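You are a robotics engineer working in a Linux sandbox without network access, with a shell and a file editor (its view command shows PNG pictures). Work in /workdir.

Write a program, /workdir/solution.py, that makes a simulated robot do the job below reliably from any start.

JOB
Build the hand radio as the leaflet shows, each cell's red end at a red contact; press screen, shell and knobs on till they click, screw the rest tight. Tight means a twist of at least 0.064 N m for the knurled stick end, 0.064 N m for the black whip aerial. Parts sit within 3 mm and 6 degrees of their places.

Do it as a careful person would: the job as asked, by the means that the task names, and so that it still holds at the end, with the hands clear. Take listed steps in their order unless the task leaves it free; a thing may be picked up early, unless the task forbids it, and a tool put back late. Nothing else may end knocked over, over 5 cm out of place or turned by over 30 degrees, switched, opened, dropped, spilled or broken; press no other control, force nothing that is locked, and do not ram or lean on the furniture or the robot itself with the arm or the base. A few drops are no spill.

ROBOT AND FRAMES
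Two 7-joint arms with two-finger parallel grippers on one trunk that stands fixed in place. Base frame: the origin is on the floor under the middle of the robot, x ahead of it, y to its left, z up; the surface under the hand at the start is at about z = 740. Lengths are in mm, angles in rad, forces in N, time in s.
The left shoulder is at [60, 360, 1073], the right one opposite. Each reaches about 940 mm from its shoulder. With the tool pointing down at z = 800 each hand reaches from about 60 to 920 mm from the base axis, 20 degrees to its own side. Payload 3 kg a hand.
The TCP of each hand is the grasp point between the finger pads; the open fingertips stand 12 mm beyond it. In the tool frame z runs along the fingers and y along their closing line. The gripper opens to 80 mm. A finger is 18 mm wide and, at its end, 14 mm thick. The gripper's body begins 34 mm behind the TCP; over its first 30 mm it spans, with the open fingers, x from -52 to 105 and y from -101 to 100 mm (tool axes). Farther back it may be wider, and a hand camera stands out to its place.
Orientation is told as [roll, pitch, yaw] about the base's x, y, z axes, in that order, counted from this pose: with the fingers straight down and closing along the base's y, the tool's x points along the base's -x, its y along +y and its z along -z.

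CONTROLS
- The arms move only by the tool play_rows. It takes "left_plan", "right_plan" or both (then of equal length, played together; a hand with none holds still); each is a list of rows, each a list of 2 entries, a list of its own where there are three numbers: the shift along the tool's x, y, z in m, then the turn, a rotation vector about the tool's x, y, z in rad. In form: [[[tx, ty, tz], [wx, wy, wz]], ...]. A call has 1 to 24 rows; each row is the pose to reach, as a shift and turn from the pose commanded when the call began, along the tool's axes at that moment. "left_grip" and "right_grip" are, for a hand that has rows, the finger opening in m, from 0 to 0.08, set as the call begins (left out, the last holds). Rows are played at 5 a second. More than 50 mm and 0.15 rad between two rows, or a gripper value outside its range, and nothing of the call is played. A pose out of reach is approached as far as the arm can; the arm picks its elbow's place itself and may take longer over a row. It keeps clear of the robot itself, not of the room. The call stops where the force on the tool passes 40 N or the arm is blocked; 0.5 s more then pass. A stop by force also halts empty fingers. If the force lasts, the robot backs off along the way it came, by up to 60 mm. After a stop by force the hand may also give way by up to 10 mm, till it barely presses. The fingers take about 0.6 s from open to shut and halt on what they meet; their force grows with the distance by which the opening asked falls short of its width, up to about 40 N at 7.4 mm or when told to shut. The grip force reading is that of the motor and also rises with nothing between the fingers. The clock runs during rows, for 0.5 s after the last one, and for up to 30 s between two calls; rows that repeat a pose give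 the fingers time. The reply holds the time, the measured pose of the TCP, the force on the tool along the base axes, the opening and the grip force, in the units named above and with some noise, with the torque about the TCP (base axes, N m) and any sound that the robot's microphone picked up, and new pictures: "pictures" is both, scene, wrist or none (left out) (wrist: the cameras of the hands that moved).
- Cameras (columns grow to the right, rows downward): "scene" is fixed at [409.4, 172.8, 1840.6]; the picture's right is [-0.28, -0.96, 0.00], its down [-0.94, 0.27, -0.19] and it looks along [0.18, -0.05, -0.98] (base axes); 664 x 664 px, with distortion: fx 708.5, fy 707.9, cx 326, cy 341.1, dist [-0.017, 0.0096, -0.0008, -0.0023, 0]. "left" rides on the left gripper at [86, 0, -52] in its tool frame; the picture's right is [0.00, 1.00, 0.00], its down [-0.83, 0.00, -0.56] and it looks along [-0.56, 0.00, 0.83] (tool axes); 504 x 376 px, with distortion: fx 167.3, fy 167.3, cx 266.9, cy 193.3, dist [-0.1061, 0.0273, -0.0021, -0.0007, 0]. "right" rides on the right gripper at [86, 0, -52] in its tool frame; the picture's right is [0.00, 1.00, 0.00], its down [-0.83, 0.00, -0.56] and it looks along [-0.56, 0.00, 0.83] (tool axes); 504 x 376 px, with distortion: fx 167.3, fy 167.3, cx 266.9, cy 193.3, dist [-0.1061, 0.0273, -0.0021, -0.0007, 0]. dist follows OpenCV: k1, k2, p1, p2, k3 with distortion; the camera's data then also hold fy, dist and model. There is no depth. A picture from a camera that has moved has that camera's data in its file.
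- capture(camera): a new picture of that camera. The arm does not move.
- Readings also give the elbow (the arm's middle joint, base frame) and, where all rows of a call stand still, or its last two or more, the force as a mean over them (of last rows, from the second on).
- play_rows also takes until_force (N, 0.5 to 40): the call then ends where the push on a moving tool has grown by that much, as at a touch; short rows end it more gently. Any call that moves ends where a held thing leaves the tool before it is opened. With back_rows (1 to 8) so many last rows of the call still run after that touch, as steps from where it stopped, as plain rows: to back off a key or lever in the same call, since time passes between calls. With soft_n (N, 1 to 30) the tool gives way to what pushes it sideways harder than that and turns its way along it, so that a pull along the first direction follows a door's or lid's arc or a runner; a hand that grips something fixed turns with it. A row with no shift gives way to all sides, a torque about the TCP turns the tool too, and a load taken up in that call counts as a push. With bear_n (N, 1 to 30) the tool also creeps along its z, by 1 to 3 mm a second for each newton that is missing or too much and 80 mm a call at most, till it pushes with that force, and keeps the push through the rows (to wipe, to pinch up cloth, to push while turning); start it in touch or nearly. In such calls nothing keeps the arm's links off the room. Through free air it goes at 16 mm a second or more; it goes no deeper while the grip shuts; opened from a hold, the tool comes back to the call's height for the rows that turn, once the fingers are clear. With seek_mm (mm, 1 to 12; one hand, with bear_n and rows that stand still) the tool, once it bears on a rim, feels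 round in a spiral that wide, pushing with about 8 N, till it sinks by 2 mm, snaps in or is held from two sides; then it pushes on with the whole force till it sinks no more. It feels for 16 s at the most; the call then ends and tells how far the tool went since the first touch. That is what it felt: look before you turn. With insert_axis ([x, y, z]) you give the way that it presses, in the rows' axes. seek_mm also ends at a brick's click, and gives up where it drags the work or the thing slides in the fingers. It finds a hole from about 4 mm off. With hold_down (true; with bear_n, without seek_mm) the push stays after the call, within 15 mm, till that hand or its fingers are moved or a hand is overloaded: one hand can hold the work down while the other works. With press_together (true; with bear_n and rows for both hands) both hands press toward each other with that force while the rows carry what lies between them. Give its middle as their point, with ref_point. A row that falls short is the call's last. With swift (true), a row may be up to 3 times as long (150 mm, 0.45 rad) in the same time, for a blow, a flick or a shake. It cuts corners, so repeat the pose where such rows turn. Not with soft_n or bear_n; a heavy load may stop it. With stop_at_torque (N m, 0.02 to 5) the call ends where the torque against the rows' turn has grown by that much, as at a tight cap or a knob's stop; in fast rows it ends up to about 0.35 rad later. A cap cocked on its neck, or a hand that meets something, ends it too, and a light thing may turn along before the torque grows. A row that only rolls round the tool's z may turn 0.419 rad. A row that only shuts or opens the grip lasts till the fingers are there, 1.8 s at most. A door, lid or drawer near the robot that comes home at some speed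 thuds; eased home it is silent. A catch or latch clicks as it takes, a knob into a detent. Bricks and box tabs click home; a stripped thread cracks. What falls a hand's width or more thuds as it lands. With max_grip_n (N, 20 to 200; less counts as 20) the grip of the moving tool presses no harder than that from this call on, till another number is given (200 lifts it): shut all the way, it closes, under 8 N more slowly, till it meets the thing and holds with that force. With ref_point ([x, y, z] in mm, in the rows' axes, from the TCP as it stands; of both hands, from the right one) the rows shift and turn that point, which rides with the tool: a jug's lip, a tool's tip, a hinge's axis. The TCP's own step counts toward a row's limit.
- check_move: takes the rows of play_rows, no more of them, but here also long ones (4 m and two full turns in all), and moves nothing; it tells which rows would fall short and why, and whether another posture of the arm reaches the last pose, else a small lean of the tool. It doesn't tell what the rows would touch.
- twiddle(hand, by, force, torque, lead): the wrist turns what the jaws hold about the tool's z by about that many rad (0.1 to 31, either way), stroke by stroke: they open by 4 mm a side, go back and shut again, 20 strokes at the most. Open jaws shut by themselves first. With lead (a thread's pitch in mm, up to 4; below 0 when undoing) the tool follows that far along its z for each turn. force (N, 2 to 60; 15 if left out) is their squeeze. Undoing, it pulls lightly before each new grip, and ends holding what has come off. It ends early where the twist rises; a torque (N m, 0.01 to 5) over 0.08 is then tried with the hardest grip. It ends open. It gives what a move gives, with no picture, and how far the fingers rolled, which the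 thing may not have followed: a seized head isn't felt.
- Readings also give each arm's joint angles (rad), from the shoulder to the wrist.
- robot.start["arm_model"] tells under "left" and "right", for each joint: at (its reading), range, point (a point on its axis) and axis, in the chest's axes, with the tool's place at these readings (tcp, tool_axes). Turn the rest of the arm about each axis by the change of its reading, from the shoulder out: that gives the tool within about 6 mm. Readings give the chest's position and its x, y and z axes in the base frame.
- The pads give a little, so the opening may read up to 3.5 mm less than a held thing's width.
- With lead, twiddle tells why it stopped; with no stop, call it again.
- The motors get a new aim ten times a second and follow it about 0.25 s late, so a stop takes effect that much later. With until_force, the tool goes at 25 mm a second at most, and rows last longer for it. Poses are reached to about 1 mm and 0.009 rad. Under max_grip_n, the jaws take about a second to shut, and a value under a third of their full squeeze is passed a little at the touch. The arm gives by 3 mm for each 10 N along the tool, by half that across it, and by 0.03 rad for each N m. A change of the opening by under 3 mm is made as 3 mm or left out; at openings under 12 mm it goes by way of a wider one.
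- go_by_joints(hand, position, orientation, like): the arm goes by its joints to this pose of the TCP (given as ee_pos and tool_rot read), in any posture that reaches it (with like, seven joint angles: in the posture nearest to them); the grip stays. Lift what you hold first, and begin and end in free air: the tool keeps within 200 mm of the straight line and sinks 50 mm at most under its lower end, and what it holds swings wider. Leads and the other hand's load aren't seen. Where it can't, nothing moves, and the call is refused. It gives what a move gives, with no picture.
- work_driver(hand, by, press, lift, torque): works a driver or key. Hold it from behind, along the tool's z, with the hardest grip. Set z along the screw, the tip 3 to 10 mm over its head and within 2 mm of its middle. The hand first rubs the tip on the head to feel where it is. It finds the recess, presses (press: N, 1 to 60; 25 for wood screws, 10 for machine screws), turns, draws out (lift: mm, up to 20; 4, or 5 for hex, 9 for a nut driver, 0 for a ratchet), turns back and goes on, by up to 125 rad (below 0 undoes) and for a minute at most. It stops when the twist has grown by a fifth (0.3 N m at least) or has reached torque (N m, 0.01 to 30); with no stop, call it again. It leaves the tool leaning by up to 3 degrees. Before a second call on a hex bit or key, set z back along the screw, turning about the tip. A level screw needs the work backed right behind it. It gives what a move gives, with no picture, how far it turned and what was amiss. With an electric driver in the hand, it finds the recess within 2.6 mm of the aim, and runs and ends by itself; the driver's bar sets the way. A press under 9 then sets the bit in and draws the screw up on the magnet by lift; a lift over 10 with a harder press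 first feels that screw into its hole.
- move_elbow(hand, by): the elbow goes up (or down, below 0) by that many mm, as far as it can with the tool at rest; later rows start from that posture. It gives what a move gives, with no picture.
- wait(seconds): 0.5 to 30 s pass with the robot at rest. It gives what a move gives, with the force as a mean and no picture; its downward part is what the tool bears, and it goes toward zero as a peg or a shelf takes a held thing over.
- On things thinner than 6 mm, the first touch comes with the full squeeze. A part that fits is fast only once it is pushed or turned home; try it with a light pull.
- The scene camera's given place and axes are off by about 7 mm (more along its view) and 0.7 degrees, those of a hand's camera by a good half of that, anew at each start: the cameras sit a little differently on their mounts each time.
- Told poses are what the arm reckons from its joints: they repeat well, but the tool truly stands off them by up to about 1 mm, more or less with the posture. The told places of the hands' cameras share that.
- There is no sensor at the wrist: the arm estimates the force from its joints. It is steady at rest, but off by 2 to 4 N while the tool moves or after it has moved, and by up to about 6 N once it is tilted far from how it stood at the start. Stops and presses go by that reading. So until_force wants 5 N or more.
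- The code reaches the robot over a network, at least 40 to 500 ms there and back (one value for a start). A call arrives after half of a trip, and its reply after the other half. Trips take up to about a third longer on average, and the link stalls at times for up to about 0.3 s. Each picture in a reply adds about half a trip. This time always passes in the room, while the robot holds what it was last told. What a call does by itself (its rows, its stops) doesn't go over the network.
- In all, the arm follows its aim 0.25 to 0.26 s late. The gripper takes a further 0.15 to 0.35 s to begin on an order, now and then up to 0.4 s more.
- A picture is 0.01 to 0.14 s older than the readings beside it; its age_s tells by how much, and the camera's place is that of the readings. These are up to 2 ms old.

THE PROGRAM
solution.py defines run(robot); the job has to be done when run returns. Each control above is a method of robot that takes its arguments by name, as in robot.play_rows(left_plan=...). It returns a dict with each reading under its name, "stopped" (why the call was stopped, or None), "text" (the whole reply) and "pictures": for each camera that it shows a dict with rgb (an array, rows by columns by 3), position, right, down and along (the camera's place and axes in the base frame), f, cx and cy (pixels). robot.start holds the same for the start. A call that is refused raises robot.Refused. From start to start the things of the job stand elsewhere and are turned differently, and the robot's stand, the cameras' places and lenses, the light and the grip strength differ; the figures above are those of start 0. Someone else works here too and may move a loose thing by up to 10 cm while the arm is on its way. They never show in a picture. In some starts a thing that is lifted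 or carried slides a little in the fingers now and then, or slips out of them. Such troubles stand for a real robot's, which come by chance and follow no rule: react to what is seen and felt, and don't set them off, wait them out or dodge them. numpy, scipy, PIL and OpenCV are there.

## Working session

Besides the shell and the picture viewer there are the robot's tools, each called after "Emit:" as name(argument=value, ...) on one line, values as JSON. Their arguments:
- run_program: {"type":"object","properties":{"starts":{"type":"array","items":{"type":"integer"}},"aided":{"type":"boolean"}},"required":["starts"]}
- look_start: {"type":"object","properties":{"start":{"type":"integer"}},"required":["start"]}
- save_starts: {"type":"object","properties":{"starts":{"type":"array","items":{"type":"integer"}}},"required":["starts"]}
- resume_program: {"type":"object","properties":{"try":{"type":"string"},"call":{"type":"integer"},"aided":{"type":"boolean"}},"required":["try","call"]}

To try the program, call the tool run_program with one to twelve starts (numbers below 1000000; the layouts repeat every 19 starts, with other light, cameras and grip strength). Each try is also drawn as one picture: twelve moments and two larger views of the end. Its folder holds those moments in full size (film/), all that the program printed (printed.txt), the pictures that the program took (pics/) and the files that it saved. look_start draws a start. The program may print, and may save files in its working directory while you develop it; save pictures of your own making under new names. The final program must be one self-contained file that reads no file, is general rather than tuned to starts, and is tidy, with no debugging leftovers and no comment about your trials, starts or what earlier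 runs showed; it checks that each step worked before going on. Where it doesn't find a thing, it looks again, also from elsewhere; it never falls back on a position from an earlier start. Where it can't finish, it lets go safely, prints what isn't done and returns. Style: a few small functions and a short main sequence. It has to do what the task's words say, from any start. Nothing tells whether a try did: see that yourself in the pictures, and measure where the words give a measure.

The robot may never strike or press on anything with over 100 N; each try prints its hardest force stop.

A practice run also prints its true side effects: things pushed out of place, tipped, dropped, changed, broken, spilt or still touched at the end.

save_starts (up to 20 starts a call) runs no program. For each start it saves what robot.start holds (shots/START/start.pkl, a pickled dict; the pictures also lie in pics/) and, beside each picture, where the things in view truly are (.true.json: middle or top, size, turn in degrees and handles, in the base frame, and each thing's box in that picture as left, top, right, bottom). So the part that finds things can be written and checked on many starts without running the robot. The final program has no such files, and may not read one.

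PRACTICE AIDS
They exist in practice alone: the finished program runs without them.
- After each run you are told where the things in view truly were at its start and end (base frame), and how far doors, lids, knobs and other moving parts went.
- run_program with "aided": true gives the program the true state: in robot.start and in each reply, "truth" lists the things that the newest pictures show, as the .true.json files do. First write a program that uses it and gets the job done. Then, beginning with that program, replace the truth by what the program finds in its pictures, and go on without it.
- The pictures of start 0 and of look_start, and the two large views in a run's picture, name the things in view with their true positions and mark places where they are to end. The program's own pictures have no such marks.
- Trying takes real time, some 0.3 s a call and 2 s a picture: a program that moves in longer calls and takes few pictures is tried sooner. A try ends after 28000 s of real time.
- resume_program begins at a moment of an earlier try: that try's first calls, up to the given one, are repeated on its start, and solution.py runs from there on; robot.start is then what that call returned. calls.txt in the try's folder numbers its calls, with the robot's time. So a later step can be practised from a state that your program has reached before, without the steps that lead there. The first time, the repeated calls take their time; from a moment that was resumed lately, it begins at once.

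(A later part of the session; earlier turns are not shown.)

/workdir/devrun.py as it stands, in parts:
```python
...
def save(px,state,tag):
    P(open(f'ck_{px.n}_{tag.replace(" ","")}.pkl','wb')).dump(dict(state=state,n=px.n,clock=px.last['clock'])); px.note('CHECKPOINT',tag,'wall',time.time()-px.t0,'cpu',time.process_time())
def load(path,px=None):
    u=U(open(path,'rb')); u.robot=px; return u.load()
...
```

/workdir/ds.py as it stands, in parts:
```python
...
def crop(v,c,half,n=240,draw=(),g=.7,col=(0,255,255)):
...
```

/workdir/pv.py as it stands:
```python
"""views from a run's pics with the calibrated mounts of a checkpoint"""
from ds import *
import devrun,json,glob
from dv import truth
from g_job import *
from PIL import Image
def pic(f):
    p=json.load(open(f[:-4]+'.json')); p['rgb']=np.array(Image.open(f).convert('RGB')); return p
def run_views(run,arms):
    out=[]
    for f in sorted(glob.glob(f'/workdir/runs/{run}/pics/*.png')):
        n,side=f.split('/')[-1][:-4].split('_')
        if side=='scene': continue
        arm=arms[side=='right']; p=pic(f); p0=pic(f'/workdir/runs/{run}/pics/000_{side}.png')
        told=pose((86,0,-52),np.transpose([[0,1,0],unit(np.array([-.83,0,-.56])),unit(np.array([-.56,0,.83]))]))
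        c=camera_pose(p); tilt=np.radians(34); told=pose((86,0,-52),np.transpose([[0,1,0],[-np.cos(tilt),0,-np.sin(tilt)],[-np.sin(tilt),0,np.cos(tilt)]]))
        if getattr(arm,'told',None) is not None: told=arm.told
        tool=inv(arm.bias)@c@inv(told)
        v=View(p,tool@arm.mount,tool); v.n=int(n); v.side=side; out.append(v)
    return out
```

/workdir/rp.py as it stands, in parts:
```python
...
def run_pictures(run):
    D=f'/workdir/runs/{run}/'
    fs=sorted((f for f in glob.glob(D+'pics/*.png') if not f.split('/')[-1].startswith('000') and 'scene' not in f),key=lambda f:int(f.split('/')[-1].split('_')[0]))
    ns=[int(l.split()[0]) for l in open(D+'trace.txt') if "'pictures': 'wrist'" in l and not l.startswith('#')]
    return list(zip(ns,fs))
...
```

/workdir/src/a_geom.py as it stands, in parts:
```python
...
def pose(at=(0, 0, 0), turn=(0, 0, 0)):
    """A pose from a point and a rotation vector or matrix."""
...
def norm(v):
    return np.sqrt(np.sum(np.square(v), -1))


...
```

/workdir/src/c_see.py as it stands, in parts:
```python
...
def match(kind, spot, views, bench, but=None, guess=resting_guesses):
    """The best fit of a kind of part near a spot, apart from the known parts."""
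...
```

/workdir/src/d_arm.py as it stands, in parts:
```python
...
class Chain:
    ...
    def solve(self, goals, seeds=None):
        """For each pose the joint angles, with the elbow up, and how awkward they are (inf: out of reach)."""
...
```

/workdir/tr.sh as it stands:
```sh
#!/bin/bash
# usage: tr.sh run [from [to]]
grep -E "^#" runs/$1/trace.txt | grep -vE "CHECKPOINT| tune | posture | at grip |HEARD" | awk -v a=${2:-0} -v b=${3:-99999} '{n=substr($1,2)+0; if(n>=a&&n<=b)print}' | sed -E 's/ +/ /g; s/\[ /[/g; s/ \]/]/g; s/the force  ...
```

```bash
cd /workdir; cat ds.py | head -30; cat > t40.py <<'E'
from rp import *
import sys
run=sys.argv[1]; ns=list(map(int,sys.argv[2:]))
P=dict(run_pictures(run))
ims=[]
for n in ns:
    im=Image.open(P[n]).convert('RGB'); ims.append(np.array(im.crop((130,20,400,290)).resize((675,675),Image.BICUBIC)))
Image.fromarray(np.hstack(ims)).save('v/a.png')
E
OMP_NUM_THREADS=1 python t40.py 016_start152 454 483
```

```text
import sys; sys.path[:0]=['/workdir','/workdir/src']
import pickle,numpy as np,cv2
from dv import grid,gam
STARTS=[0,1,2,4,5,6,7,10,13,14,15,16]
def load(s): return pickle.load(open(f'/workdir/runs/006_start{s}/log.pkl','rb'))
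from c_see import *
np.set_printoptions(precision=2,suppress=True,linewidth=220)
def views_of(s,d=None):
    d=d or load(s); cal=pickle.load(open('/workdir/v/cal.pkl','rb'))
    out=[]
    for e in d['log']:
        v=View(e['picture'],e['tool']@cal[s,e['side']][1],e['tool']); v.tag=e['tag']; v.side=e['side']; out.append(v)
    return d,out,cal[s,'left'][0]
def crop(v,c,half,n=240,draw=(),g=.7,col=(0,255,255)):
    c=np.array(c,float); dd=unit(c-v.eye); up=Z if abs(dd[2])<.995 else v.camera[:3,1]
    r=unit(np.cross(dd,up)); dn=np.cross(dd,r); k=(np.arange(n)+.5-n/2)/n*2*half
    uv=v.project(c+k[None,:,None]*r+k[:,None,None]*dn).astype(np.float32)
    im=gam(cv2.remap(np.ascontiguousarray(v.picture['rgb'][...,::-1]),uv[...,0],uv[...,1],cv2.INTER_CUBIC),g)
    for sh,T in draw:
        P=sh.outline(T,v.eye)[0]; q=P-v.eye; q=q*(norm(c-v.eye)/(q@dd))[:,None]
        for a,b in zip(q@r,q@dn):
            cv2.circle(im,(int((a/half+1)*n/2*16-8),int((b/half+1)*n/2*16-8)),12,col,-1,cv2.LINE_AA,4)
    return im
def label(im,t): cv2.putText(im,str(t),(3,13),0,.45,(255,255,255),3); cv2.putText(im,str(t),(3,13),0,.45,(0,0,0)); return im
NAMES={'round cell':CELL,'red stick gimbal':RED_GIMBAL,'blue stick gimbal':BLUE_GIMBAL,'trim pot':POT,'small speaker':SPEAKER,'main circuit board':BOARD,'sender module':SENDER,'radio screen':SCREEN,'upper radio shell':SHELL,'orange trim knob':KNOB,'knurled stick end':STICK,'black whip aerial':AERIAL}
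```

View /workdir/v/a.png

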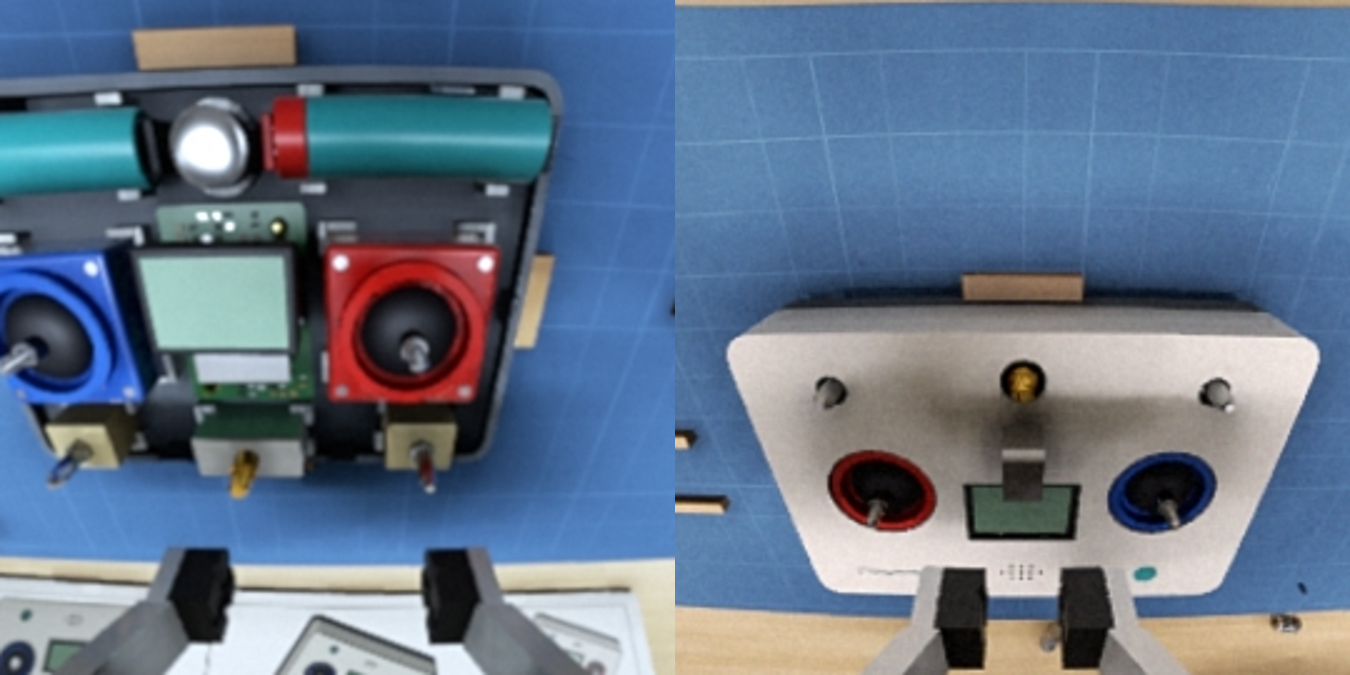

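```bash
cd /workdir; for s in 153 154 155 157; do echo "== $s"; ./tr.sh 016_start$s | grep -B4 -A5 -E "TROUBLE" | grep -vE "seated|^--" | cut -c1-150; done
```

```text
== 153
#334 locate red gimbal 0.367 [859.26 224.13 768.33] 1.48 0.216
#334 plan red gimbal left 1.62 [-0.77 0. 17.83] 0.338 0.524 0
#337 pick red gimbal left stroke 22 drift [-0.2 0.14 -0.09] 0.624
#338 TROUBLE the fingers met something beside the red gimbal
#401 aim [0.43 -0.53 0.]
#404 down [-1.83 1.62 7.38] [1.1 2.1 -0.7] w 43.2 force
#405 seek [0.77 3.82 7.48] [-3.1 1.4 6.9] w 43.2 None ['the left tool went since the first touch: [2.0, 1.9, 0.0]']
#407 seek [4.87 7.82 7.48] [1. -0.1 5.6] w 43.2 None ['the left tool went since the first touch: [3.7, 3.9, 0.0]']
#408 TROUBLE the blue gimbal did not go in
#413 set [0.27 0.17 -0.33] [1.1 0.1 0.6] w 43.2 force
#421 stirred blue gimbal 0.982
#425 locate blue gimbal 0.38 [484.01 -4.02 763.08] 0.641 0
#668 plan aerial right 0.186 [-0. 0. 55.] 0 0 0
#670 pick aerial right stroke 22 drift [-0.55 0.44 0.02] 0.666
#672 gripped 12.2 of 12.5 1.61 0.44
#675 hold 0 sag -2.5 share 0.549 of 0.44
#675 TROUBLE the aerial has slid in the fingers
#680 set [0.1 -0.07 -0.24] [-0.8 -1.7 1.6] w 12 force
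#687 stirred aerial 0.983
#691 locate aerial 0.481 [484.08 -3.97 780.06] 0.326 0
#695 locate aerial 0.426 [483.91 -3.44 780.08] 0.559 0
#695 plan aerial right 0.19 [-0. 0. 55.] 0 0 0
== 154
#136 push [0.3 -0.21 0.47] [-3. 3.2 14.1] w 16.7 None
#144 locate cell 0.337 [604.51 46.24 764.07] 3.25 1.56
#151 locate cell 0.0101 [469.21 370.41 748.98] 42.1 1.57
#151 TROUBLE the cell is not where it was
#157 change [401.69 369.27 748.92] 0.998
#157 change [465.12 372.96 748.92] 0.993
#157 change [479.22 430.49 748.92] 0.744
#157 change [418.73 424.52 748.92] 0.737
#157 change [435.5 320.06 748.92] 0.657
#176 aim [0. -0.78 0.15]
#179 down [0.12 0.08 12.58] [1.4 -1.9 0.4] w 16.7 force
#180 seek [0.72 -2.02 4.38] [1.5 -1. 2.3] w 16.7 sank['the left tool went since the first touch: [-0.2, -1.3, -7.5]']
#182 seek [-0.38 -2.72 4.48] [2.7 0.3 0.3] w 16.7 sank['the left tool went since the first touch: [-1.1, -0.7, 0.2]']
#183 TROUBLE the cell did not go in
#188 set [0.36 0. 3.09] [-0.1 -0.8 -0.3] w 16.7 force
#195 stirred cell 0.961
#199 locate cell 0.211 [409.01 -2.95 748.93] 3.47 1.57
#205 locate cell 0.356 [409.32 -2.92 748.68] 0.54 1.57
#620 plan stick end left 3.77 [10.89 -0.13 13.68] 0.524 0.877 0.17
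#625 pick stick end left stroke 22 drift [-0.42 -0.12 0.01] 0.509
#627 gripped 10.3 of 11.6 -2.02 0.393
#631 hold 0 sag 2.25 share 0.452 of 0.393
#631 TROUBLE the stick end has slid in the fingers
#636 set [-0.1 0.07 0.92] [3.3 -3.1 -0.4] w 10.3 force
#643 stirred stick end 0.863
#647 locate stick end 0.245 [480.64 -0.74 748.45] 1.49 0
#647 bore stick end 0 [-0.06 -0.04]
#651 locate stick end 0.211 [480.38 -1.39 748.43] 0.72 0
== 155
#356 locate upper shell 0.851 [655.37 -344.49 768.45] 0.704 0
#356 plan upper shell right 0.937 [13.8 0. 37.8] 0 0 0
#358 pick upper shell right stroke 22 drift [0.14 -0.94 -0.] 0.0625
#358 TROUBLE the upper shell is not under the hand
#364 stirred upper shell 0.84
#368 locate upper shell 0.0729 [631.98 -331.56 768.69] 27.3 0
#368 change [572.22 -236.13 757.71] 1
#368 change [568.68 -340.14 757.71] 1
#368 change [567.67 -288.42 757.71] 1
== 157
#347 locate red gimbal 0.337 [807.3 326.3 768.91] 1.25 0.205
#347 plan red gimbal left 2.15 [0. -16. 27.5] 0.205 0 0
#349 pick red gimbal left stroke 22 drift [0.38 -0.12 -0.07] 0.523
#350 TROUBLE the fingers met something beside the red gimbal
#366 locate red gimbal 0.316 [807.22 326.4 769.2] 1.25 0.214
#366 plan red gimbal left 2.23 [0. -16. 27.5] 0.214 0 0
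#368 pick red gimbal left stroke 22 drift [0.17 -0.35 -0.08] 0.555
#369 TROUBLE the fingers met something beside the red gimbal
#385 locate red gimbal 0.33 [807.54 326.71 768.96] 1.24 0.205
#385 plan red gimbal left 2.16 [0. -16. 27.5] 0.205 0 0
#387 pick red gimbal left stroke 22 drift [0.2 -0.62 -0.07] 0.535
#388 TROUBLE the fingers met something beside the red gimbal
#563 plan stick end left 0.237 [-0. 0. 14.55] 0 0 0
#565 pick stick end left stroke 22 drift [0.63 0.22 -0.01] 0.513
#567 gripped 10.7 of 11.6 4.29 0.485
#570 hold 0 sag -4.76 share 0.512 of 0.485
#570 TROUBLE the stick end has slid in the fingers
#575 set [-0.03 0. -0.22] [-1.9 0.1 2.] w 10.7 force
#583 stirred stick end 0.91
#587 locate stick end 0.279 [482.52 -0.69 748.51] 0.652 0
#587 bore stick end 0 [-0.05 -0.09]
#591 locate stick end 0.246 [481.09 -0.35 748.53] 1.49 0
```

```bash
cd /workdir; grep -E "^  (33[678]) " runs/016_start153/trace.txt | cut -c1-200;  grep -E "^#338|^#3[45][0-9]|^#36[0-9]" runs/016_start153/trace.txt | grep -E "at grip|plan|pick|gripped"| cut -c1-200; echo; grep -E "^  (349|350|368|369|388) " runs/016_start157/trace.txt | cut -c1-200; grep -E "^#(350|369|388|39[0-9]|40[0-9]|41[0-9])" runs/016_start157/trace.txt | grep -E "at grip|plan|pick|gripped|locate"| cut -c1-200; echo; ./tr.sh 016_start153 380 404 | cut -c1-150; echo; ./tr.sh 016_start154 112 182 | cut -c1-150
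```

```text
  336 t772 play_ l 9x[-22.23  -9.77  43.46]  -> [858.  221.5 809.9] F[ 0.2  1.3 -1. ] w33.2  []
  337 t773 play_ l 1x[0. 0. 0.] {'pictures': 'wrist', 'left_grip': 0.0656} -> [858.1 221.5 810. ] F[ 0.2  1.4 -1.2] w65.0  []
  338 t776 play_ l 2x[-14.55   3.83  42.51] {'until_force': 8} -> [858.  221.8 765.4] F[ 1.1 -0.5  1. ] w65.0  []
#338 at grip [ 0.89  2.09 -2.81] [-4.51  7.02  5.2 ]
#354 plan red gimbal left 1.62 [-0.77  0.   17.83] 0.345 0.524 1.42e-06
#357 pick red gimbal left stroke 22 drift [-0.31  0.1  -0.07] 0.557
#358 at grip [-0.17  0.17 -0.38] [ 2.83  1.33 -1.21]
#359 gripped 43.6 of 43.6 -0.265 0.49

  349 t756 play_ l 1x[0. 0. 0.] {'pictures': 'wrist', 'left_grip': 0.0656} -> [819.8 316.1 815. ] F[-1.3  0.6  1. ] w65.3  []
  350 t758 play_ l 2x[-7.47  5.95 44.05] {'until_force': 8} -> [818.5 315.6 781.6] F[-1.7 -0.1  2.3] w65.3  ['left hand out of reach, approached as far as the arm can: row 2 (row 2: the arm is stretch
  368 t797 play_ l 1x[0. 0. 0.] {'pictures': 'wrist', 'left_grip': 0.0656} -> [818.9 315.7 815.4] F[-2.2 -0.3  1.9] w65.3  []
  369 t799 play_ l 2x[-7.61  6.07 44.02] {'until_force': 8} -> [817.4 315.6 793. ] F[-0.7  0.4  2.8] w65.3  ['left hand out of reach, approached as far as the arm can: row 2 (row 2: the arm is stretch
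  388 t839 play_ l 2x[-7.6   5.51 44.09] {'until_force': 8} -> [819.  316.1 782. ] F[-1.9  1.4  1.6] w65.3  ['left hand out of reach, approached as far as the arm can: row 2 (row 2: the arm is stretch
#350 at grip [  3.09  -2.8  -10.94] [-3.44  0.57 -0.85]
#369 at grip [  5.58  -4.53 -21.71] [1.91 0.1  4.91]
#388 at grip [  3.19  -2.08 -11.36] [-1.35 -1.56  2.97]
#404 locate red gimbal 0.315 [807.32 326.71 769.25] 1.19 0.21
#404 plan red gimbal left 2.2 [  0.  -16.   27.5] 0.21 1.42e-06 1.12e-07
#406 pick red gimbal left stroke 22 drift [ 0.07 -0.53 -0.08] 0.511
#407 at grip [ 2.13 -1.71 -0.28] [-3.74 -3.83 -1.84]
#408 gripped 43.3 of 43.6 0.125 0.52

#381 down [-0.13 0.45 -0.37] [-1.6 2.4 0.5] w 43.2 force
#382 push [0.07 0.25 -0.57] [-3.1 3.8 7.2] w 43.2 None
#386 seated red gimbal [0.12 0.32 -0.15] 0.522 0.605
#394 locate blue gimbal 0.484 [674.87 276.98 772.12] 0.799 0
#394 plan blue gimbal left 3.34 [15.47 0. 28.43] 0.175 0.175 0
#396 pick blue gimbal left stroke 22 drift [-0.32 -0.03 -0.01] 0.497
#398 gripped 43.2 of 43.6 -0.716 0.466
#401 hold 0 sag 0.0635 share 0.535 of 0.466
#401 aim [0.43 -0.53 0.]
#404 down [-1.83 1.62 7.38] [1.1 2.1 -0.7] w 43.2 force

#120 scene 51.9 7.18 0.677
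#125 locate cell 0.461 [589.76 305.28 757.85] 0.792 1.57
#125 plan cell left 0.716 [8.62 -2.59 38.2] 0 0 1.57
#127 pick cell left stroke 22 drift [-0.09 1.17 -0.01] 0.401
#129 gripped 16.7 of 18.1 -0.0499 0.329
#132 hold 0 sag -0.0168 share 0.253 of 0.329
#132 aim [0.15 0.24 0.05]
#135 down [0.2 -0.11 0.57] [1.1 -0.6 0.9] w 16.7 force
#136 push [0.3 -0.21 0.47] [-3. 3.2 14.1] w 16.7 None
#140 seated cell [-0.82 -0.31 1.04] 2.19 0.408
#144 locate cell 0.337 [604.51 46.24 764.07] 3.25 1.56
#151 locate cell 0.0101 [469.21 370.41 748.98] 42.1 1.57
#151 TROUBLE the cell is not where it was
#157 change [401.69 369.27 748.92] 0.998
#157 change [465.12 372.96 748.92] 0.993
#157 change [479.22 430.49 748.92] 0.744
#157 change [418.73 424.52 748.92] 0.737
#157 change [435.5 320.06 748.92] 0.657
#157 change [367.16 325.36 748.92] 0.547
#157 change [831.96 339.82 748.92] 0.144
#163 lost [('cell', 0.33, array([401.3 , 385.32, 748.71]), array([-0.88, -0.47, -0.]))]
#165 seated cell [-0.45 -0.61 -0.12] 1.27 0.588
#169 locate cell 0.289 [401.75 384.98 748.94] 1.19 1.57
#169 plan cell left 2.25 [-7.83 -4.15 26.64] 0.175 0.175 1.57
#171 pick cell left stroke 22 drift [1.24 0.41 -0.01] 0.274
#173 gripped 16.7 of 17.9 -0.231 0.248
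#176 hold 0 sag 0.13 share 0.281 of 0.248
#176 aim [0. -0.78 0.15]
#179 down [0.12 0.08 12.58] [1.4 -1.9 0.4] w 16.7 force
#180 seek [0.72 -2.02 4.38] [1.5 -1. 2.3] w 16.7 sank['the left tool went since the first touch: [-0.2, -1.3, -7.5]']
#182 seek [-0.38 -2.72 4.48] [2.7 0.3 0.3] w 16.7 sank['the left tool went since the first touch: [-1.1, -0.7, 0.2]']
```

```bash
cd /workdir; grep -E "^  350 " runs/016_start157/trace.txt | cut -c180-600; grep -E "^  (40[1-4]) " runs/016_start153/trace.txt | cut -c1-170; for s in 158 159 162 164; do echo "== $s"; ./tr.sh 016_start$s | grep -B3 -A4 -E "TROUBLE" | grep -vE "seated|^--|stirred|change|bore" | cut -c1-150; done
```

```text
2: the arm is stretched; short by 12.0 mm and 0.0 rad)']
  401 t908 play_ l 1x[0. 0. 0.] {'pictures': 'wrist'} -> [ 714.7 -149.8  827.2] F[ 2.6  1.  -1.7] w43.2  []
  402 t910 play_ l 2x[-5.39  0.53 33.06]  -> [ 714.1 -149.2  794.4] F[1.4 1.2 0.4] w43.2  []
  403 t911 play_ l 1x[1.22 1.21 0.8 ]  -> [ 713.7 -149.5  794.2] F[-1.1  0.7 -0.9] w43.2  ['left hand out of reach, approached as far as the arm can: row 1 (row 1: the ar
  404 t913 play_ l 7x[-2.4  -0.03 13.71] {'until_force': 6} -> [ 713.6 -148.8  789.7] F[ 1.1  2.1 -0.7] w43.2 stopped in row 6 (left hand): the force on the tool changed 
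== 158
#523 pick stick end right stroke 6 drift [-0.45 0.03 0.] 0.538
#525 gripped 17.5 of 17.1 3.22 0.621
#528 hold 0 sag -2.73 share 0.587 of 0.621
#528 TROUBLE the stick end has slid in the fingers
#535 set [-0.47 -0.29 0.44] [-0.1 1.7 2.4] w 17.5 force
#546 locate stick end 0.401 [483.77 -2.11 745.83] 0.682 1.57
== 159
#267 pick pot left stroke 22 drift [0.57 -0. -0.01] 0.73
#269 gripped 17.3 of 17.8 -0.431 0.633
#272 hold 0 sag 2.69 share 0.552 of 0.633
#272 TROUBLE the pot has slid in the fingers
#277 set [0.07 0.35 1.96] [-0.2 1.7 0.7] w 17.3 force
#288 locate pot 0.442 [472.65 4.13 760.67] 3.1 0
#439 plan knob left 0.608 [-0. 0. 13.95] 0 0 0
#443 pick knob left stroke 22 drift [0.81 -0.83 0.01] 0.0966
#443 TROUBLE the knob is not under the hand
#453 locate knob 0.0128 [500.76 -149.95 749.82] 27.1 1.57
#572 plan stick end left 5.36 [9.31 4.62 12.29] 0.436 0.874 0.26
#574 pick stick end left stroke 22 drift [-0.55 -0.16 0.01] 0.565
#576 gripped 11.1 of 11.4 -1.85 0.476
#578 TROUBLE the stick end slipped out of the fingers
#590 lost [('stick end', 0.05, array([499.24, -241.15, 748.05]), array([-0.96, -0.04, -0.28]))]
#596 lost [('stick end', 0.19, array([487.23, -41.56, 748.52]), array([0., 0., 1.]))]
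== 162
#165 pick sender left stroke 22 drift [0.43 0.66 0.] 0.6
#167 gripped 15.3 of 15.6 -0.134 0.358
#170 hold -0.2 sag 6.68 share 0.486 of 0.358
#170 TROUBLE the sender has slid in the fingers
#175 set [-0.07 -0.45 6.24] [0.3 -0.2 -1.] w 15.1 force
#186 locate sender 0.494 [470.34 85.47 760.19] 1.61 0
#285 locate pot 0.562 [484.26 228.06 748.77] 0.965 1.57
#285 plan pot right 2.34 [8.6 0. 17.94] 0.873 0.528 0.17
#290 pick pot right stroke 11 drift [-0.25 0.56 -0.03] 0.655
#291 TROUBLE the fingers met something beside the pot
#327 pick pot right stroke 22 drift [-1.21 -0.56 -0.01] 0.479
#329 gripped 17.2 of 17.8 -3.17 0.32
#332 hold 0 sag 2.44 share 0.549 of 0.32
#332 TROUBLE the pot has slid in the fingers
#338 set [0.37 0.47 0.48] [-1.2 1. 3.6] w 17.2 force
#348 locate pot 0.669 [470.75 85.55 760.88] 0.913 0
#386 pick pot left stroke 16 drift [0.09 0.21 0.] 0.638
#388 gripped 17 of 17.8 -0.291 0.446
#391 hold 0 sag 2.82 share 0.478 of 0.446
#391 TROUBLE the pot has slid in the fingers
#396 set [0.03 -0.33 2.77] [-0.1 1.1 0.3] w 17 force
#407 locate pot 0.578 [470.05 83.85 760.97] 0.363 0
#515 plan knob left 0.583 [-0. 0. 13.95] 0 0 0
#520 pick knob left stroke 22 drift [0.14 0.77 0.] 0.0399
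#520 TROUBLE the knob is not under the hand
#532 locate knob 0.00393 [455.37 -154.89 749.86] 29.3 1.57
#701 pick aerial right stroke 22 drift [-0.69 -0.16 0.] 0.636
#703 gripped 12.2 of 12.4 1.83 0.6
#706 hold 0 sag 2.96 share 0.608 of 0.6
#706 TROUBLE the aerial has slid in the fingers
#711 set [-0.1 0.62 0.47] [-2. 1.9 2.7] w 12.2 force
#722 locate aerial 0.608 [446.13 -0.27 780.57] 1.27 0
#726 locate aerial 0.51 [446.23 -0.55 780.56] 0.299 0
== 164
#237 pick screen left stroke 22 drift [-0.02 -0.1 0.01] 0.672
#239 gripped 26.9 of 27.6 -0.529 0.566
#242 hold 0 sag 2.56 share 0.6 of 0.566
#242 TROUBLE the screen has slid in the fingers
#247 set [0.37 0.17 2.45] [0.7 -0.1 1.] w 26.9 force
#258 locate screen 0.57 [458.52 -28.19 752.12] 0.886 0
#368 down [-1.02 -0.88 15.44] [1. 1.3 3.3] w 43.3 force
#369 seek [4.68 1.22 8.14] [2.2 0.3 0.8] w 43.3 sank['the left tool went since the first touch: [5.8, 2.4, -7.9]']
#371 seek [2.18 -2.18 7.94] [4.3 -3.4 9.] w 43.3 None ['the left tool went since the first touch: [-3.0, -3.3, -0.1]']
#372 TROUBLE the red gimbal did not go in
#377 set [-0.41 -0.45 -0.33] [1.7 -1. 1.7] w 43.3 force
#389 locate red gimbal 0.497 [470.11 -4.14 763.54] 0.618 0
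#425 plan blue gimbal left 1.73 [16. 0. 27.5] 0 0 0
#427 pick blue gimbal left stroke 22 drift [-0.14 0.15 -0.06] 0.632
#429 gripped 43.3 of 43.6 -0.284 0.501
#431 TROUBLE the blue gimbal slipped out of the fingers
#497 plan blue gimbal right 1.66 [0. 10.49 17.6] 0.3 0.578 1.57
#499 pick blue gimbal right stroke 22 drift [-0.06 0.52 -0.04] 0.489
#501 gripped 43.7 of 43.6 0.414 0.231
#503 TROUBLE the blue gimbal slipped out of the fingers
```

```bash
cd /workdir; grep -E "^  (29[01]) " runs/016_start162/trace.txt | cut -c1-330; grep -E "^#291" runs/016_start162/trace.txt; ./tr.sh 016_start164 350 368 | cut -c1-150;  grep -E "^  (36[4-8]) " runs/016_start164/trace.txt | cut -c1-330; ./tr.sh 016_start164 431 620 | grep -vE "seated|change|stirred" | cut -c1-170
```

```text
  290 t636 play_ r 1x[0. 0. 0.] {'pictures': 'wrist', 'right_grip': 0.0328} -> [485.5 225.8 801.5] F[0.7 2.1 0.5] w33.4  []
  291 t638 play_ r 2x[-34.84  -0.29  28.53] {'until_force': 8} -> [486.  226.4 760.6] F[-2.7  1.7  0.2] w33.4 stopped in row 2 (right hand): the force on the tool changed by as much as was asked; the commanded pose now lies on the row's line, as far along as the tool got ["stopped in row 2 (right hand): the force on the tool cha
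#291 at grip [ 2.35  0.08 -1.73] [4.2  2.34 0.66]
#291 TROUBLE the fingers met something beside the pot
#351 seated pot [0.45 -0.1 0.33] 0.741 0.636
#358 locate red gimbal 0.482 [658.16 264.27 772.44] 0.42 0
#358 plan red gimbal left 1.76 [16. 0. 27.5] 0 0 0
#360 pick red gimbal left stroke 22 drift [-0.1 0.1 -0.08] 0.634
#362 gripped 43.3 of 43.6 0.324 0.553
#365 hold 0 sag -0.343 share 0.546 of 0.553
#365 aim [0.77 -0.23 0.08]
#368 down [-1.02 -0.88 15.44] [1. 1.3 3.3] w 43.3 force
  364 t778 play_ l 12x[-141.31  287.94   -4.52]  -> [663.  -51.6 826.2] F[1.8 0.5 1.4] w43.3  []
  365 t779 play_ l 1x[0. 0. 0.] {'pictures': 'wrist'} -> [662.9 -51.1 826.2] F[2.  0.7 1.2] w43.3  []
  366 t780 play_ l 2x[ 0.77  0.23 33.42]  -> [663.8 -50.9 796.2] F[-0.7  4.   9.6] w43.3  []
  367 t781 play_ l 1x[ 1.53 -1.12  3.93]  -> [663.9 -50.8 796. ] F[-4.5  4.2 15.8] w43.3  []
  368 t782 play_ l 10x[ 0.   -0.24 18.24] {'until_force': 6} -> [664.3 -50.7 796.2] F[1.  1.3 3.3] w43.3 stopped in row 3 (left hand): the force on the tool changed by as much as was asked; the commanded pose now lies on the row's line, as far along as the tool got ["stopped in row 3 (left hand): the force on the tool changed by
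#431 TROUBLE the blue gimbal slipped out of the fingers
#444 lost [('blue gimbal', 0.27, array([651.01, 27.94, 767.85]), array([-0.19, 0.64, -0.74]))]
#450 lost [('blue gimbal', 0.03, array([671.52, 129.48, 779.26]), array([-0.87, 0.49, 0.01]))]
#456 lost [('blue gimbal', 0.08, array([614.54, 15.69, 772.72]), array([-0., -0., 1.]))]
#462 lost [('blue gimbal', 0.04, array([619.83, 105.43, 779.9]), array([-0.52, 0.86, -0.03]))]
#468 lost [('blue gimbal', 0.09, array([667.26, 69.77, 770.78]), array([-1., 0., 0.]))]
#475 lost [('blue gimbal', 0.08, array([682.07, 6.71, 770.82]), array([1., -0., -0.]))]
#481 lost [('blue gimbal', 0.08, array([624.1 , 57.3 , 777.86]), array([-0.48, 0.84, -0.24]))]
#487 lost [('blue gimbal', 0.04, array([686.86, -43.49, 772.72]), array([-0., -0., 1.]))]
#497 locate blue gimbal 0.369 [651.16 28.07 767.29] 1.69 0.744
#497 plan blue gimbal right 1.66 [0. 10.49 17.6] 0.3 0.578 1.57
#499 pick blue gimbal right stroke 22 drift [-0.06 0.52 -0.04] 0.489
#501 gripped 43.7 of 43.6 0.414 0.231
#503 TROUBLE the blue gimbal slipped out of the fingers
#515 lost [('blue gimbal', 0.03, array([648.78, 18.86, 770.82]), array([1., 0., 0.]))]
#522 lost [('blue gimbal', 0.2, array([481.79, 12.81, 758.4]), array([-0.7 , 0.01, -0.71]))]
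#528 lost [('blue gimbal', 0.04, array([609.41, 1.83, 797.02]), array([-0.51, 0.81, 0.28]))]
#534 lost [('blue gimbal', 0.05, array([708.56, -6.89, 792.65]), array([-0.25, 0.42, 0.87]))]
#540 lost [('blue gimbal', 0.03, array([615.06, 85.63, 770.24]), array([-0.3 , 0.56, -0.77]))]
#546 lost [('blue gimbal', 0.09, array([499.43, -6.74, 769.18]), array([0.99, -0.1 , 0.11]))]
#552 lost [('blue gimbal', 0.05, array([445.44, -10.12, 759.25]), array([-0.65, 0.28, -0.71]))]
#558 lost [('blue gimbal', 0.24, array([480.65, 13.27, 757.09]), array([-0.7 , -0. , -0.71]))]
#568 locate blue gimbal 0.224 [480.36 12.98 757.42] 1.01 0.776
#568 plan blue gimbal right 1.58 [-3.58 0. 17.42] 0.00212 0.795 1.57
#570 pick blue gimbal right stroke 22 drift [0.12 0.49 -0.03] 0.616
#572 gripped 43.7 of 43.6 0.397 0.395
#575 hold 0 sag -0.0552 share 0.54 of 0.395
#577 set [0.51 0.04 -0.58] [-0.5 -0.6 -0.8] w 43.7 None
#584 locate blue gimbal 0.274 [470.72 -3.42 761.59] 0.302 1.57
#584 plan blue gimbal right 2.23 [15.84 0. 23.18] 0.698 0.873 0
#586 pick blue gimbal right stroke 22 drift [-0.03 0.25 -0.11] 0.485
#588 gripped 43.3 of 43.6 -0.457 0.516
#591 hold 0 sag 0.0871 share 0.621 of 0.516
#593 set [0.16 -0.22 -0.24] [-1.6 0.3 -2.4] w 43.3 None
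#600 locate blue gimbal 0.411 [470.54 -3.59 763.57] 0.493 0
#600 plan blue gimbal left 1.83 [0. -16. 27.5] 0 0 0
#605 pick blue gimbal left stroke 22 drift [0.26 -0.08 -0.03] 0.563
#607 gripped 43.3 of 43.6 0.416 0.5
#610 hold 0 sag -0.00314 share 0.554 of 0.5
#610 aim [0.25 0.68 0.07]
#613 down [0.3 -0.2 -0.16] [-1. -0.1 5.4] w 43.3 None
#614 push [0.5 -0.5 -0.16] [-1.2 0.1 7.2] w 43.3 None
```

```bash
cd /workdir; grep -h "out of reach" runs/016_*/trace.txt | wc -l; grep -E "out of reach" runs/016_*/trace.txt | sed -E 's/runs.016_start//; s/trace.txt: *//; s/\{.*\}//; s/F\[.*out of reach, approached as far as the arm can//; s/ +/ /g' | cut -c1-190 | head -60
```

```text
7
153/403 t911 play_ l 1x[1.22 1.21 0.8 ] -> [ 713.7 -149.5 794.2] : row 1 (row 1: the arm is stretched; short by 4.0 mm and 0.0 rad)']
153/405 t930 play_ l 1x[0. 0. 0.] -> [ 716.2 -146.6 789.8] : row 1 (row 1: the arm is stretched; short by 0.0 mm and 0.0 rad)', 'the left tool went since the first touch: [2.0, 1.9, 0.0]']
153/407 t949 play_ l 1x[0. 0. 0.] -> [ 720.3 -142.6 789.8] : row 1 (row 1: the arm is stretched; short by 0.0 mm and 0.0 rad)', 'the left tool went since the first touch: [3.7, 3.9, 0.0]']
157/350 t758 play_ l 2x[-7.47 5.95 44.05] -> [818.5 315.6 781.6] : row 2 (row 2: the arm is stretched; short by 12.0 mm and 0.0 rad)']
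157/369 t799 play_ l 2x[-7.61 6.07 44.02] -> [817.4 315.6 793. ] : row 2 (row 2: the arm is stretched; short by 23.0 mm and 0.0 rad)']
157/388 t839 play_ l 2x[-7.6 5.51 44.09] -> [819. 316.1 782. ] : row 2 (row 2: the arm is stretched; short by 12.0 mm and 0.0 rad)']
161/345 t795 play_ l 1x[0. 0. 0.] -> [ 714.8 -101.3 781.6] : row 1 (row 1: the arm is stretched; short by 0.0 mm and 0.0 rad)', 'the left tool went since the first touch: [-0.6, -0.2, 0.1]',
```

```bash
cd /workdir; head -c 600 runs/016_start153/calls.txt; cat > t41.py <<'E'
from rp import *
import glob,re
rows=[]
for f in sorted(glob.glob('runs/016_*/ck_*hover*.pkl')):
    d=devrun.load(f); arms,seats=d['state']
    a=[a for a in arms if a.held][0]
    lowT=pose(-Z*HOVER)@a.aim
    q,c=a.chain.solve([a.aim,lowT],a.joints); q2,c2=a.chain.solve([lowT])
    rows.append((q[1][3],f[5:],a.side,a.joints,c[1],q2[0][3],c2[0],norm(a.tool[:3,3]-a.aim[:3,3])))
rows.sort(key=lambda r:r[0])
for r in rows[:14]: print(*[np.round(x,2) if not isinstance(x,str) else x for x in r])
print(a.chain.low,a.chain.high)
print(np.percentile([r[-1] for r in rows],[50,90,100]))
E
OMP_NUM_THREADS=1 python t41.py
```

```text
1 3.9 s play_rows
2 4.8 s go_by_joints
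3 9.7 s play_rows
4 10.6 s play_rows
5 14.8 s play_rows
6 15.7 s play_rows
7 18.1 s play_rows
8 19.0 s play_rows
9 22.8 s play_rows
10 23.7 s play_rows
11 26.6 s play_rows
12 27.5 s play_rows
13 30.0 s play_rows
14 30.9 s play_rows
15 33.1 s play_rows
16 34.0 s play_rows
17 36.1 s play_rows
18 37.0 s play_rows
19 38.9 s play_rows
20 39.8 s play_rows
21 42.2 s play_rows
22 43.1 s play_rows
23 45.2 s play_rows
24 46.1 s play_rows
25 52.8 s play_rows
26 54.2 s go_by_joints
27 58.4 s play_rows
28 59.3 s play_rows
29 63.1 s play_rows
30 64.0 s play_rows
31 66.0.62 016_start153/ck_401_hoverbluegimbal.pkl left [ 0.5   1.36  0.53  0.6  -0.68  1.14 -2.28] inf 0.62 inf 0.34
0.62 016_start161/ck_341_hoverbluegimbal.pkl left [ 0.35  1.34  0.7   0.68 -0.71  1.28 -2.36] inf 0.62 inf 0.4
0.79 016_start156/ck_601_hoveraerial.pkl right [ 0.47  1.11  0.16  0.8  -0.14  1.24  1.11] 0.38 0.79 0.38 2.08
0.8 016_start155/ck_337_hoverbluegimbal.pkl left [ 0.64  1.16  0.12  0.86 -0.12  1.13  0.74] 0.35 0.8 0.35 0.64
0.81 016_start164/ck_610_hoverbluegimbal.pkl left [ 0.52  1.18  0.37  0.86 -0.38  1.15  0.82] 0.33 0.81 0.33 0.4
0.84 016_start157/ck_438_hoverbluegimbal.pkl left [ 0.29  1.26  0.74  0.86 -0.61  1.35 -2.32] 0.24 0.84 0.24 0.42
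0.87 016_start157/ck_332_hoverpot.pkl left [ 0.48  1.15  0.31  0.92 -0.32  1.11 -0.82] 0.16 0.87 0.16 0.1
0.89 016_start161/ck_504_hoverstickend.pkl left [ 0.47  1.12  0.29  0.9  -0.29  1.16 -2.94] 0.09 0.89 0.09 2.14
0.91 016_start164/ck_173_hoversender.pkl left [ 0.43  1.14  0.36  0.96 -0.36  1.09 -0.81] 0.04 0.91 0.04 2.81
0.92 016_start163/ck_442_hoverknob.pkl left [ 0.42  1.12  0.41  0.95 -0.41  1.13 -0.78] 0.0 0.92 0.0 0.16
0.92 016_start155/ck_176_hoversender.pkl left [ 0.44  1.14  0.34  0.96 -0.35  1.09 -0.82] 0.0 0.92 0.0 1.7
0.93 016_start157/ck_522_hoverknob.pkl left [ 0.39  1.14  0.48  0.94 -0.48  1.15 -2.86] 0.0 0.93 0.0 0.23
0.94 016_start158/ck_170_hoversender.pkl left [ 0.25  1.16  0.46  1.   -0.32  0.98 -0.97] 0.01 0.94 0.01 0.26
0.94 016_start152/ck_273_hoversender.pkl right [ 0.18  1.2   0.6   0.99 -0.47  1.   -0.91] 0.01 0.94 0.01 0.42
[-2.86 -1.73 -2.86  0.1  -2.86 -0.58 -3.65] [2.86 1.73 2.86 3.04 2.86 3.12 2.08]
[0.49 2.09 3.49]
```

```bash
cd /workdir; cat > t42.py <<'E'
import re,glob,collections,numpy as np
R=collections.defaultdict(list)
for f in sorted(glob.glob('runs/016_*/trace.txt'))+['runs/015_start141/trace.txt']:
    L=[l for l in open(f) if l.startswith('#')]
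    for i,l in enumerate(L):
        m=re.match(r'#(\d+) hold (\S+) sag (\S+) share (\S+) of (\S+)',l)
        if not m: continue
        g=[x for x in L[:i] if ' gripped ' in x][-1].split(); p=[x for x in L[:i] if ' plan ' in x][-1]
        kind=re.search(r'plan (.*) (left|right)',p).group(1)
        nxt=[x for x in L[i:i+6] if re.search(r' (set|down) ',x)]
        z=re.search(r'(set|down) \[\s*(\S+)\s+(\S+)\s+(\S+)\s*\]',nxt[0]) if nxt else None
        R[kind].append((float(g[-2]),float(g[-2])+float(m[3]),float(m[5]),float(m[4]),z[1][0] if z else '?',float(z[4]) if z else 99,f[14:17],m[1]))
for k,r in R.items():
    a=np.array([x[:2] for x in r]); print(k,len(r),'first pct',np.percentile(a[:,0],[10,50,90]).round(1),'now',np.percentile(a[:,1],[10,50,90]).round(1))
    for x in r:
        if abs(x[0])>1.3 or abs(x[1])>1.3: print('     first %.1f now %.1f sh %.2f %.2f %s %.1f %s #%s'%x)
E
python t42.py
```

```text
cell 28 first pct [-0.6 -0.   0.3] now [-0.7 -0.1  0.4]
     first -1.4 now -0.4 sh 0.41 0.40 d 0.0 154 #214
screen 20 first pct [-0.8 -0.4  0.3] now [-0.9 -0.5  0.3]
     first -1.5 now -1.5 sh 0.49 0.49 d 0.1 159 #250
     first -0.5 now 2.0 sh 0.57 0.60 s 2.5 164 #242
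blue gimbal 18 first pct [-0.6 -0.2  0.2] now [-0.5 -0.2  0.3]
sender 20 first pct [-0.7 -0.2  0.2] now [-0.5 -0.   1.3]
     first 1.4 now -0.4 sh 0.37 0.49 s 0.2 152 #233
     first -0.9 now -2.2 sh 0.38 0.54 d -1.1 156 #206
     first -0.1 now 6.5 sh 0.36 0.49 s 6.2 162 #170
     first -0.7 now 3.1 sh 0.52 0.59 s 3.2 141 #187
speaker 13 first pct [-1.5 -0.5 -0. ] now [-0.6 -0.2  0.5]
     first -3.0 now -3.2 sh 0.41 0.36 d 4.8 154 #262
     first -1.6 now -0.2 sh 0.26 0.47 d 0.2 159 #205
     first -1.4 now -0.4 sh 0.42 0.50 d -0.2 161 #188
board 13 first pct [-0.5 -0.   0.2] now [-0.6 -0.1  0.3]
pot 34 first pct [-0.8 -0.4  0.1] now [-0.8 -0.3  0.5]
     first -0.4 now -1.6 sh 0.57 0.55 d -0.2 154 #394
     first -0.4 now 2.3 sh 0.63 0.55 s 2.0 159 #272
     first -3.2 now -0.7 sh 0.32 0.55 s 0.5 162 #332
     first -0.3 now 2.5 sh 0.45 0.48 s 2.8 162 #391
     first -2.8 now -0.5 sh 0.37 0.53 s 0.1 141 #363
red gimbal 16 first pct [-0.5 -0.1  0.2] now [-0.5 -0.   0.1]
upper shell 13 first pct [-0.4 -0.1  0.1] now [-0.4 -0.   0.1]
knob 25 first pct [-1.  -0.5  0. ] now [-1.1 -0.5  0. ]
     first -1.3 now -1.3 sh 0.30 0.38 s 4.7 153 #497
     first -1.3 now -1.3 sh 0.51 0.54 d 0.6 141 #494
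stick end 58 first pct [-1.5 -0.6  0.3] now [-1.1 -0.5  0.7]
     first -1.5 now 0.3 sh 0.43 0.47 s 1.0 154 #579
     first -2.0 now 0.2 sh 0.39 0.45 s 0.9 154 #631
     first -1.7 now -1.1 sh 0.42 0.54 s 0.5 155 #535
     first -1.9 now -0.5 sh 0.50 0.53 s -0.3 155 #556
     first -1.9 now -1.6 sh 0.49 0.50 d 3.0 155 #620
     first -0.9 now -1.6 sh 0.33 0.48 d 3.2 156 #573
     first 4.3 now -0.5 sh 0.48 0.51 s -0.2 157 #570
     first -0.0 now 1.6 sh 0.63 0.45 s 0.7 158 #484
     first 3.2 now 0.5 sh 0.62 0.59 s 0.4 158 #528
     first -1.4 now -1.1 sh 0.49 0.46 d 3.4 159 #649
     first -1.7 now -0.8 sh 0.34 0.56 d 3.5 161 #504
     first -0.5 now -1.9 sh 0.40 0.35 d 3.9 162 #679
     first -1.5 now -0.8 sh 0.40 0.53 s 0.2 164 #715
     first -1.3 now -0.1 sh 0.59 0.49 s -0.4 141 #542
aerial 14 first pct [-0.9 -0.5  1.8] now [-0.9 -0.5  1.4]
     first 1.6 now -0.9 sh 0.44 0.55 s -0.2 153 #675
     first 1.4 now 1.3 sh 0.60 0.58 d 3.0 157 #704
     first -2.4 now -1.8 sh 0.54 0.57 d 2.7 159 #676
     first 1.8 now 4.8 sh 0.60 0.61 s 0.5 162 #706
     first 1.8 now 1.4 sh 0.48 0.51 d 2.7 162 #734
```

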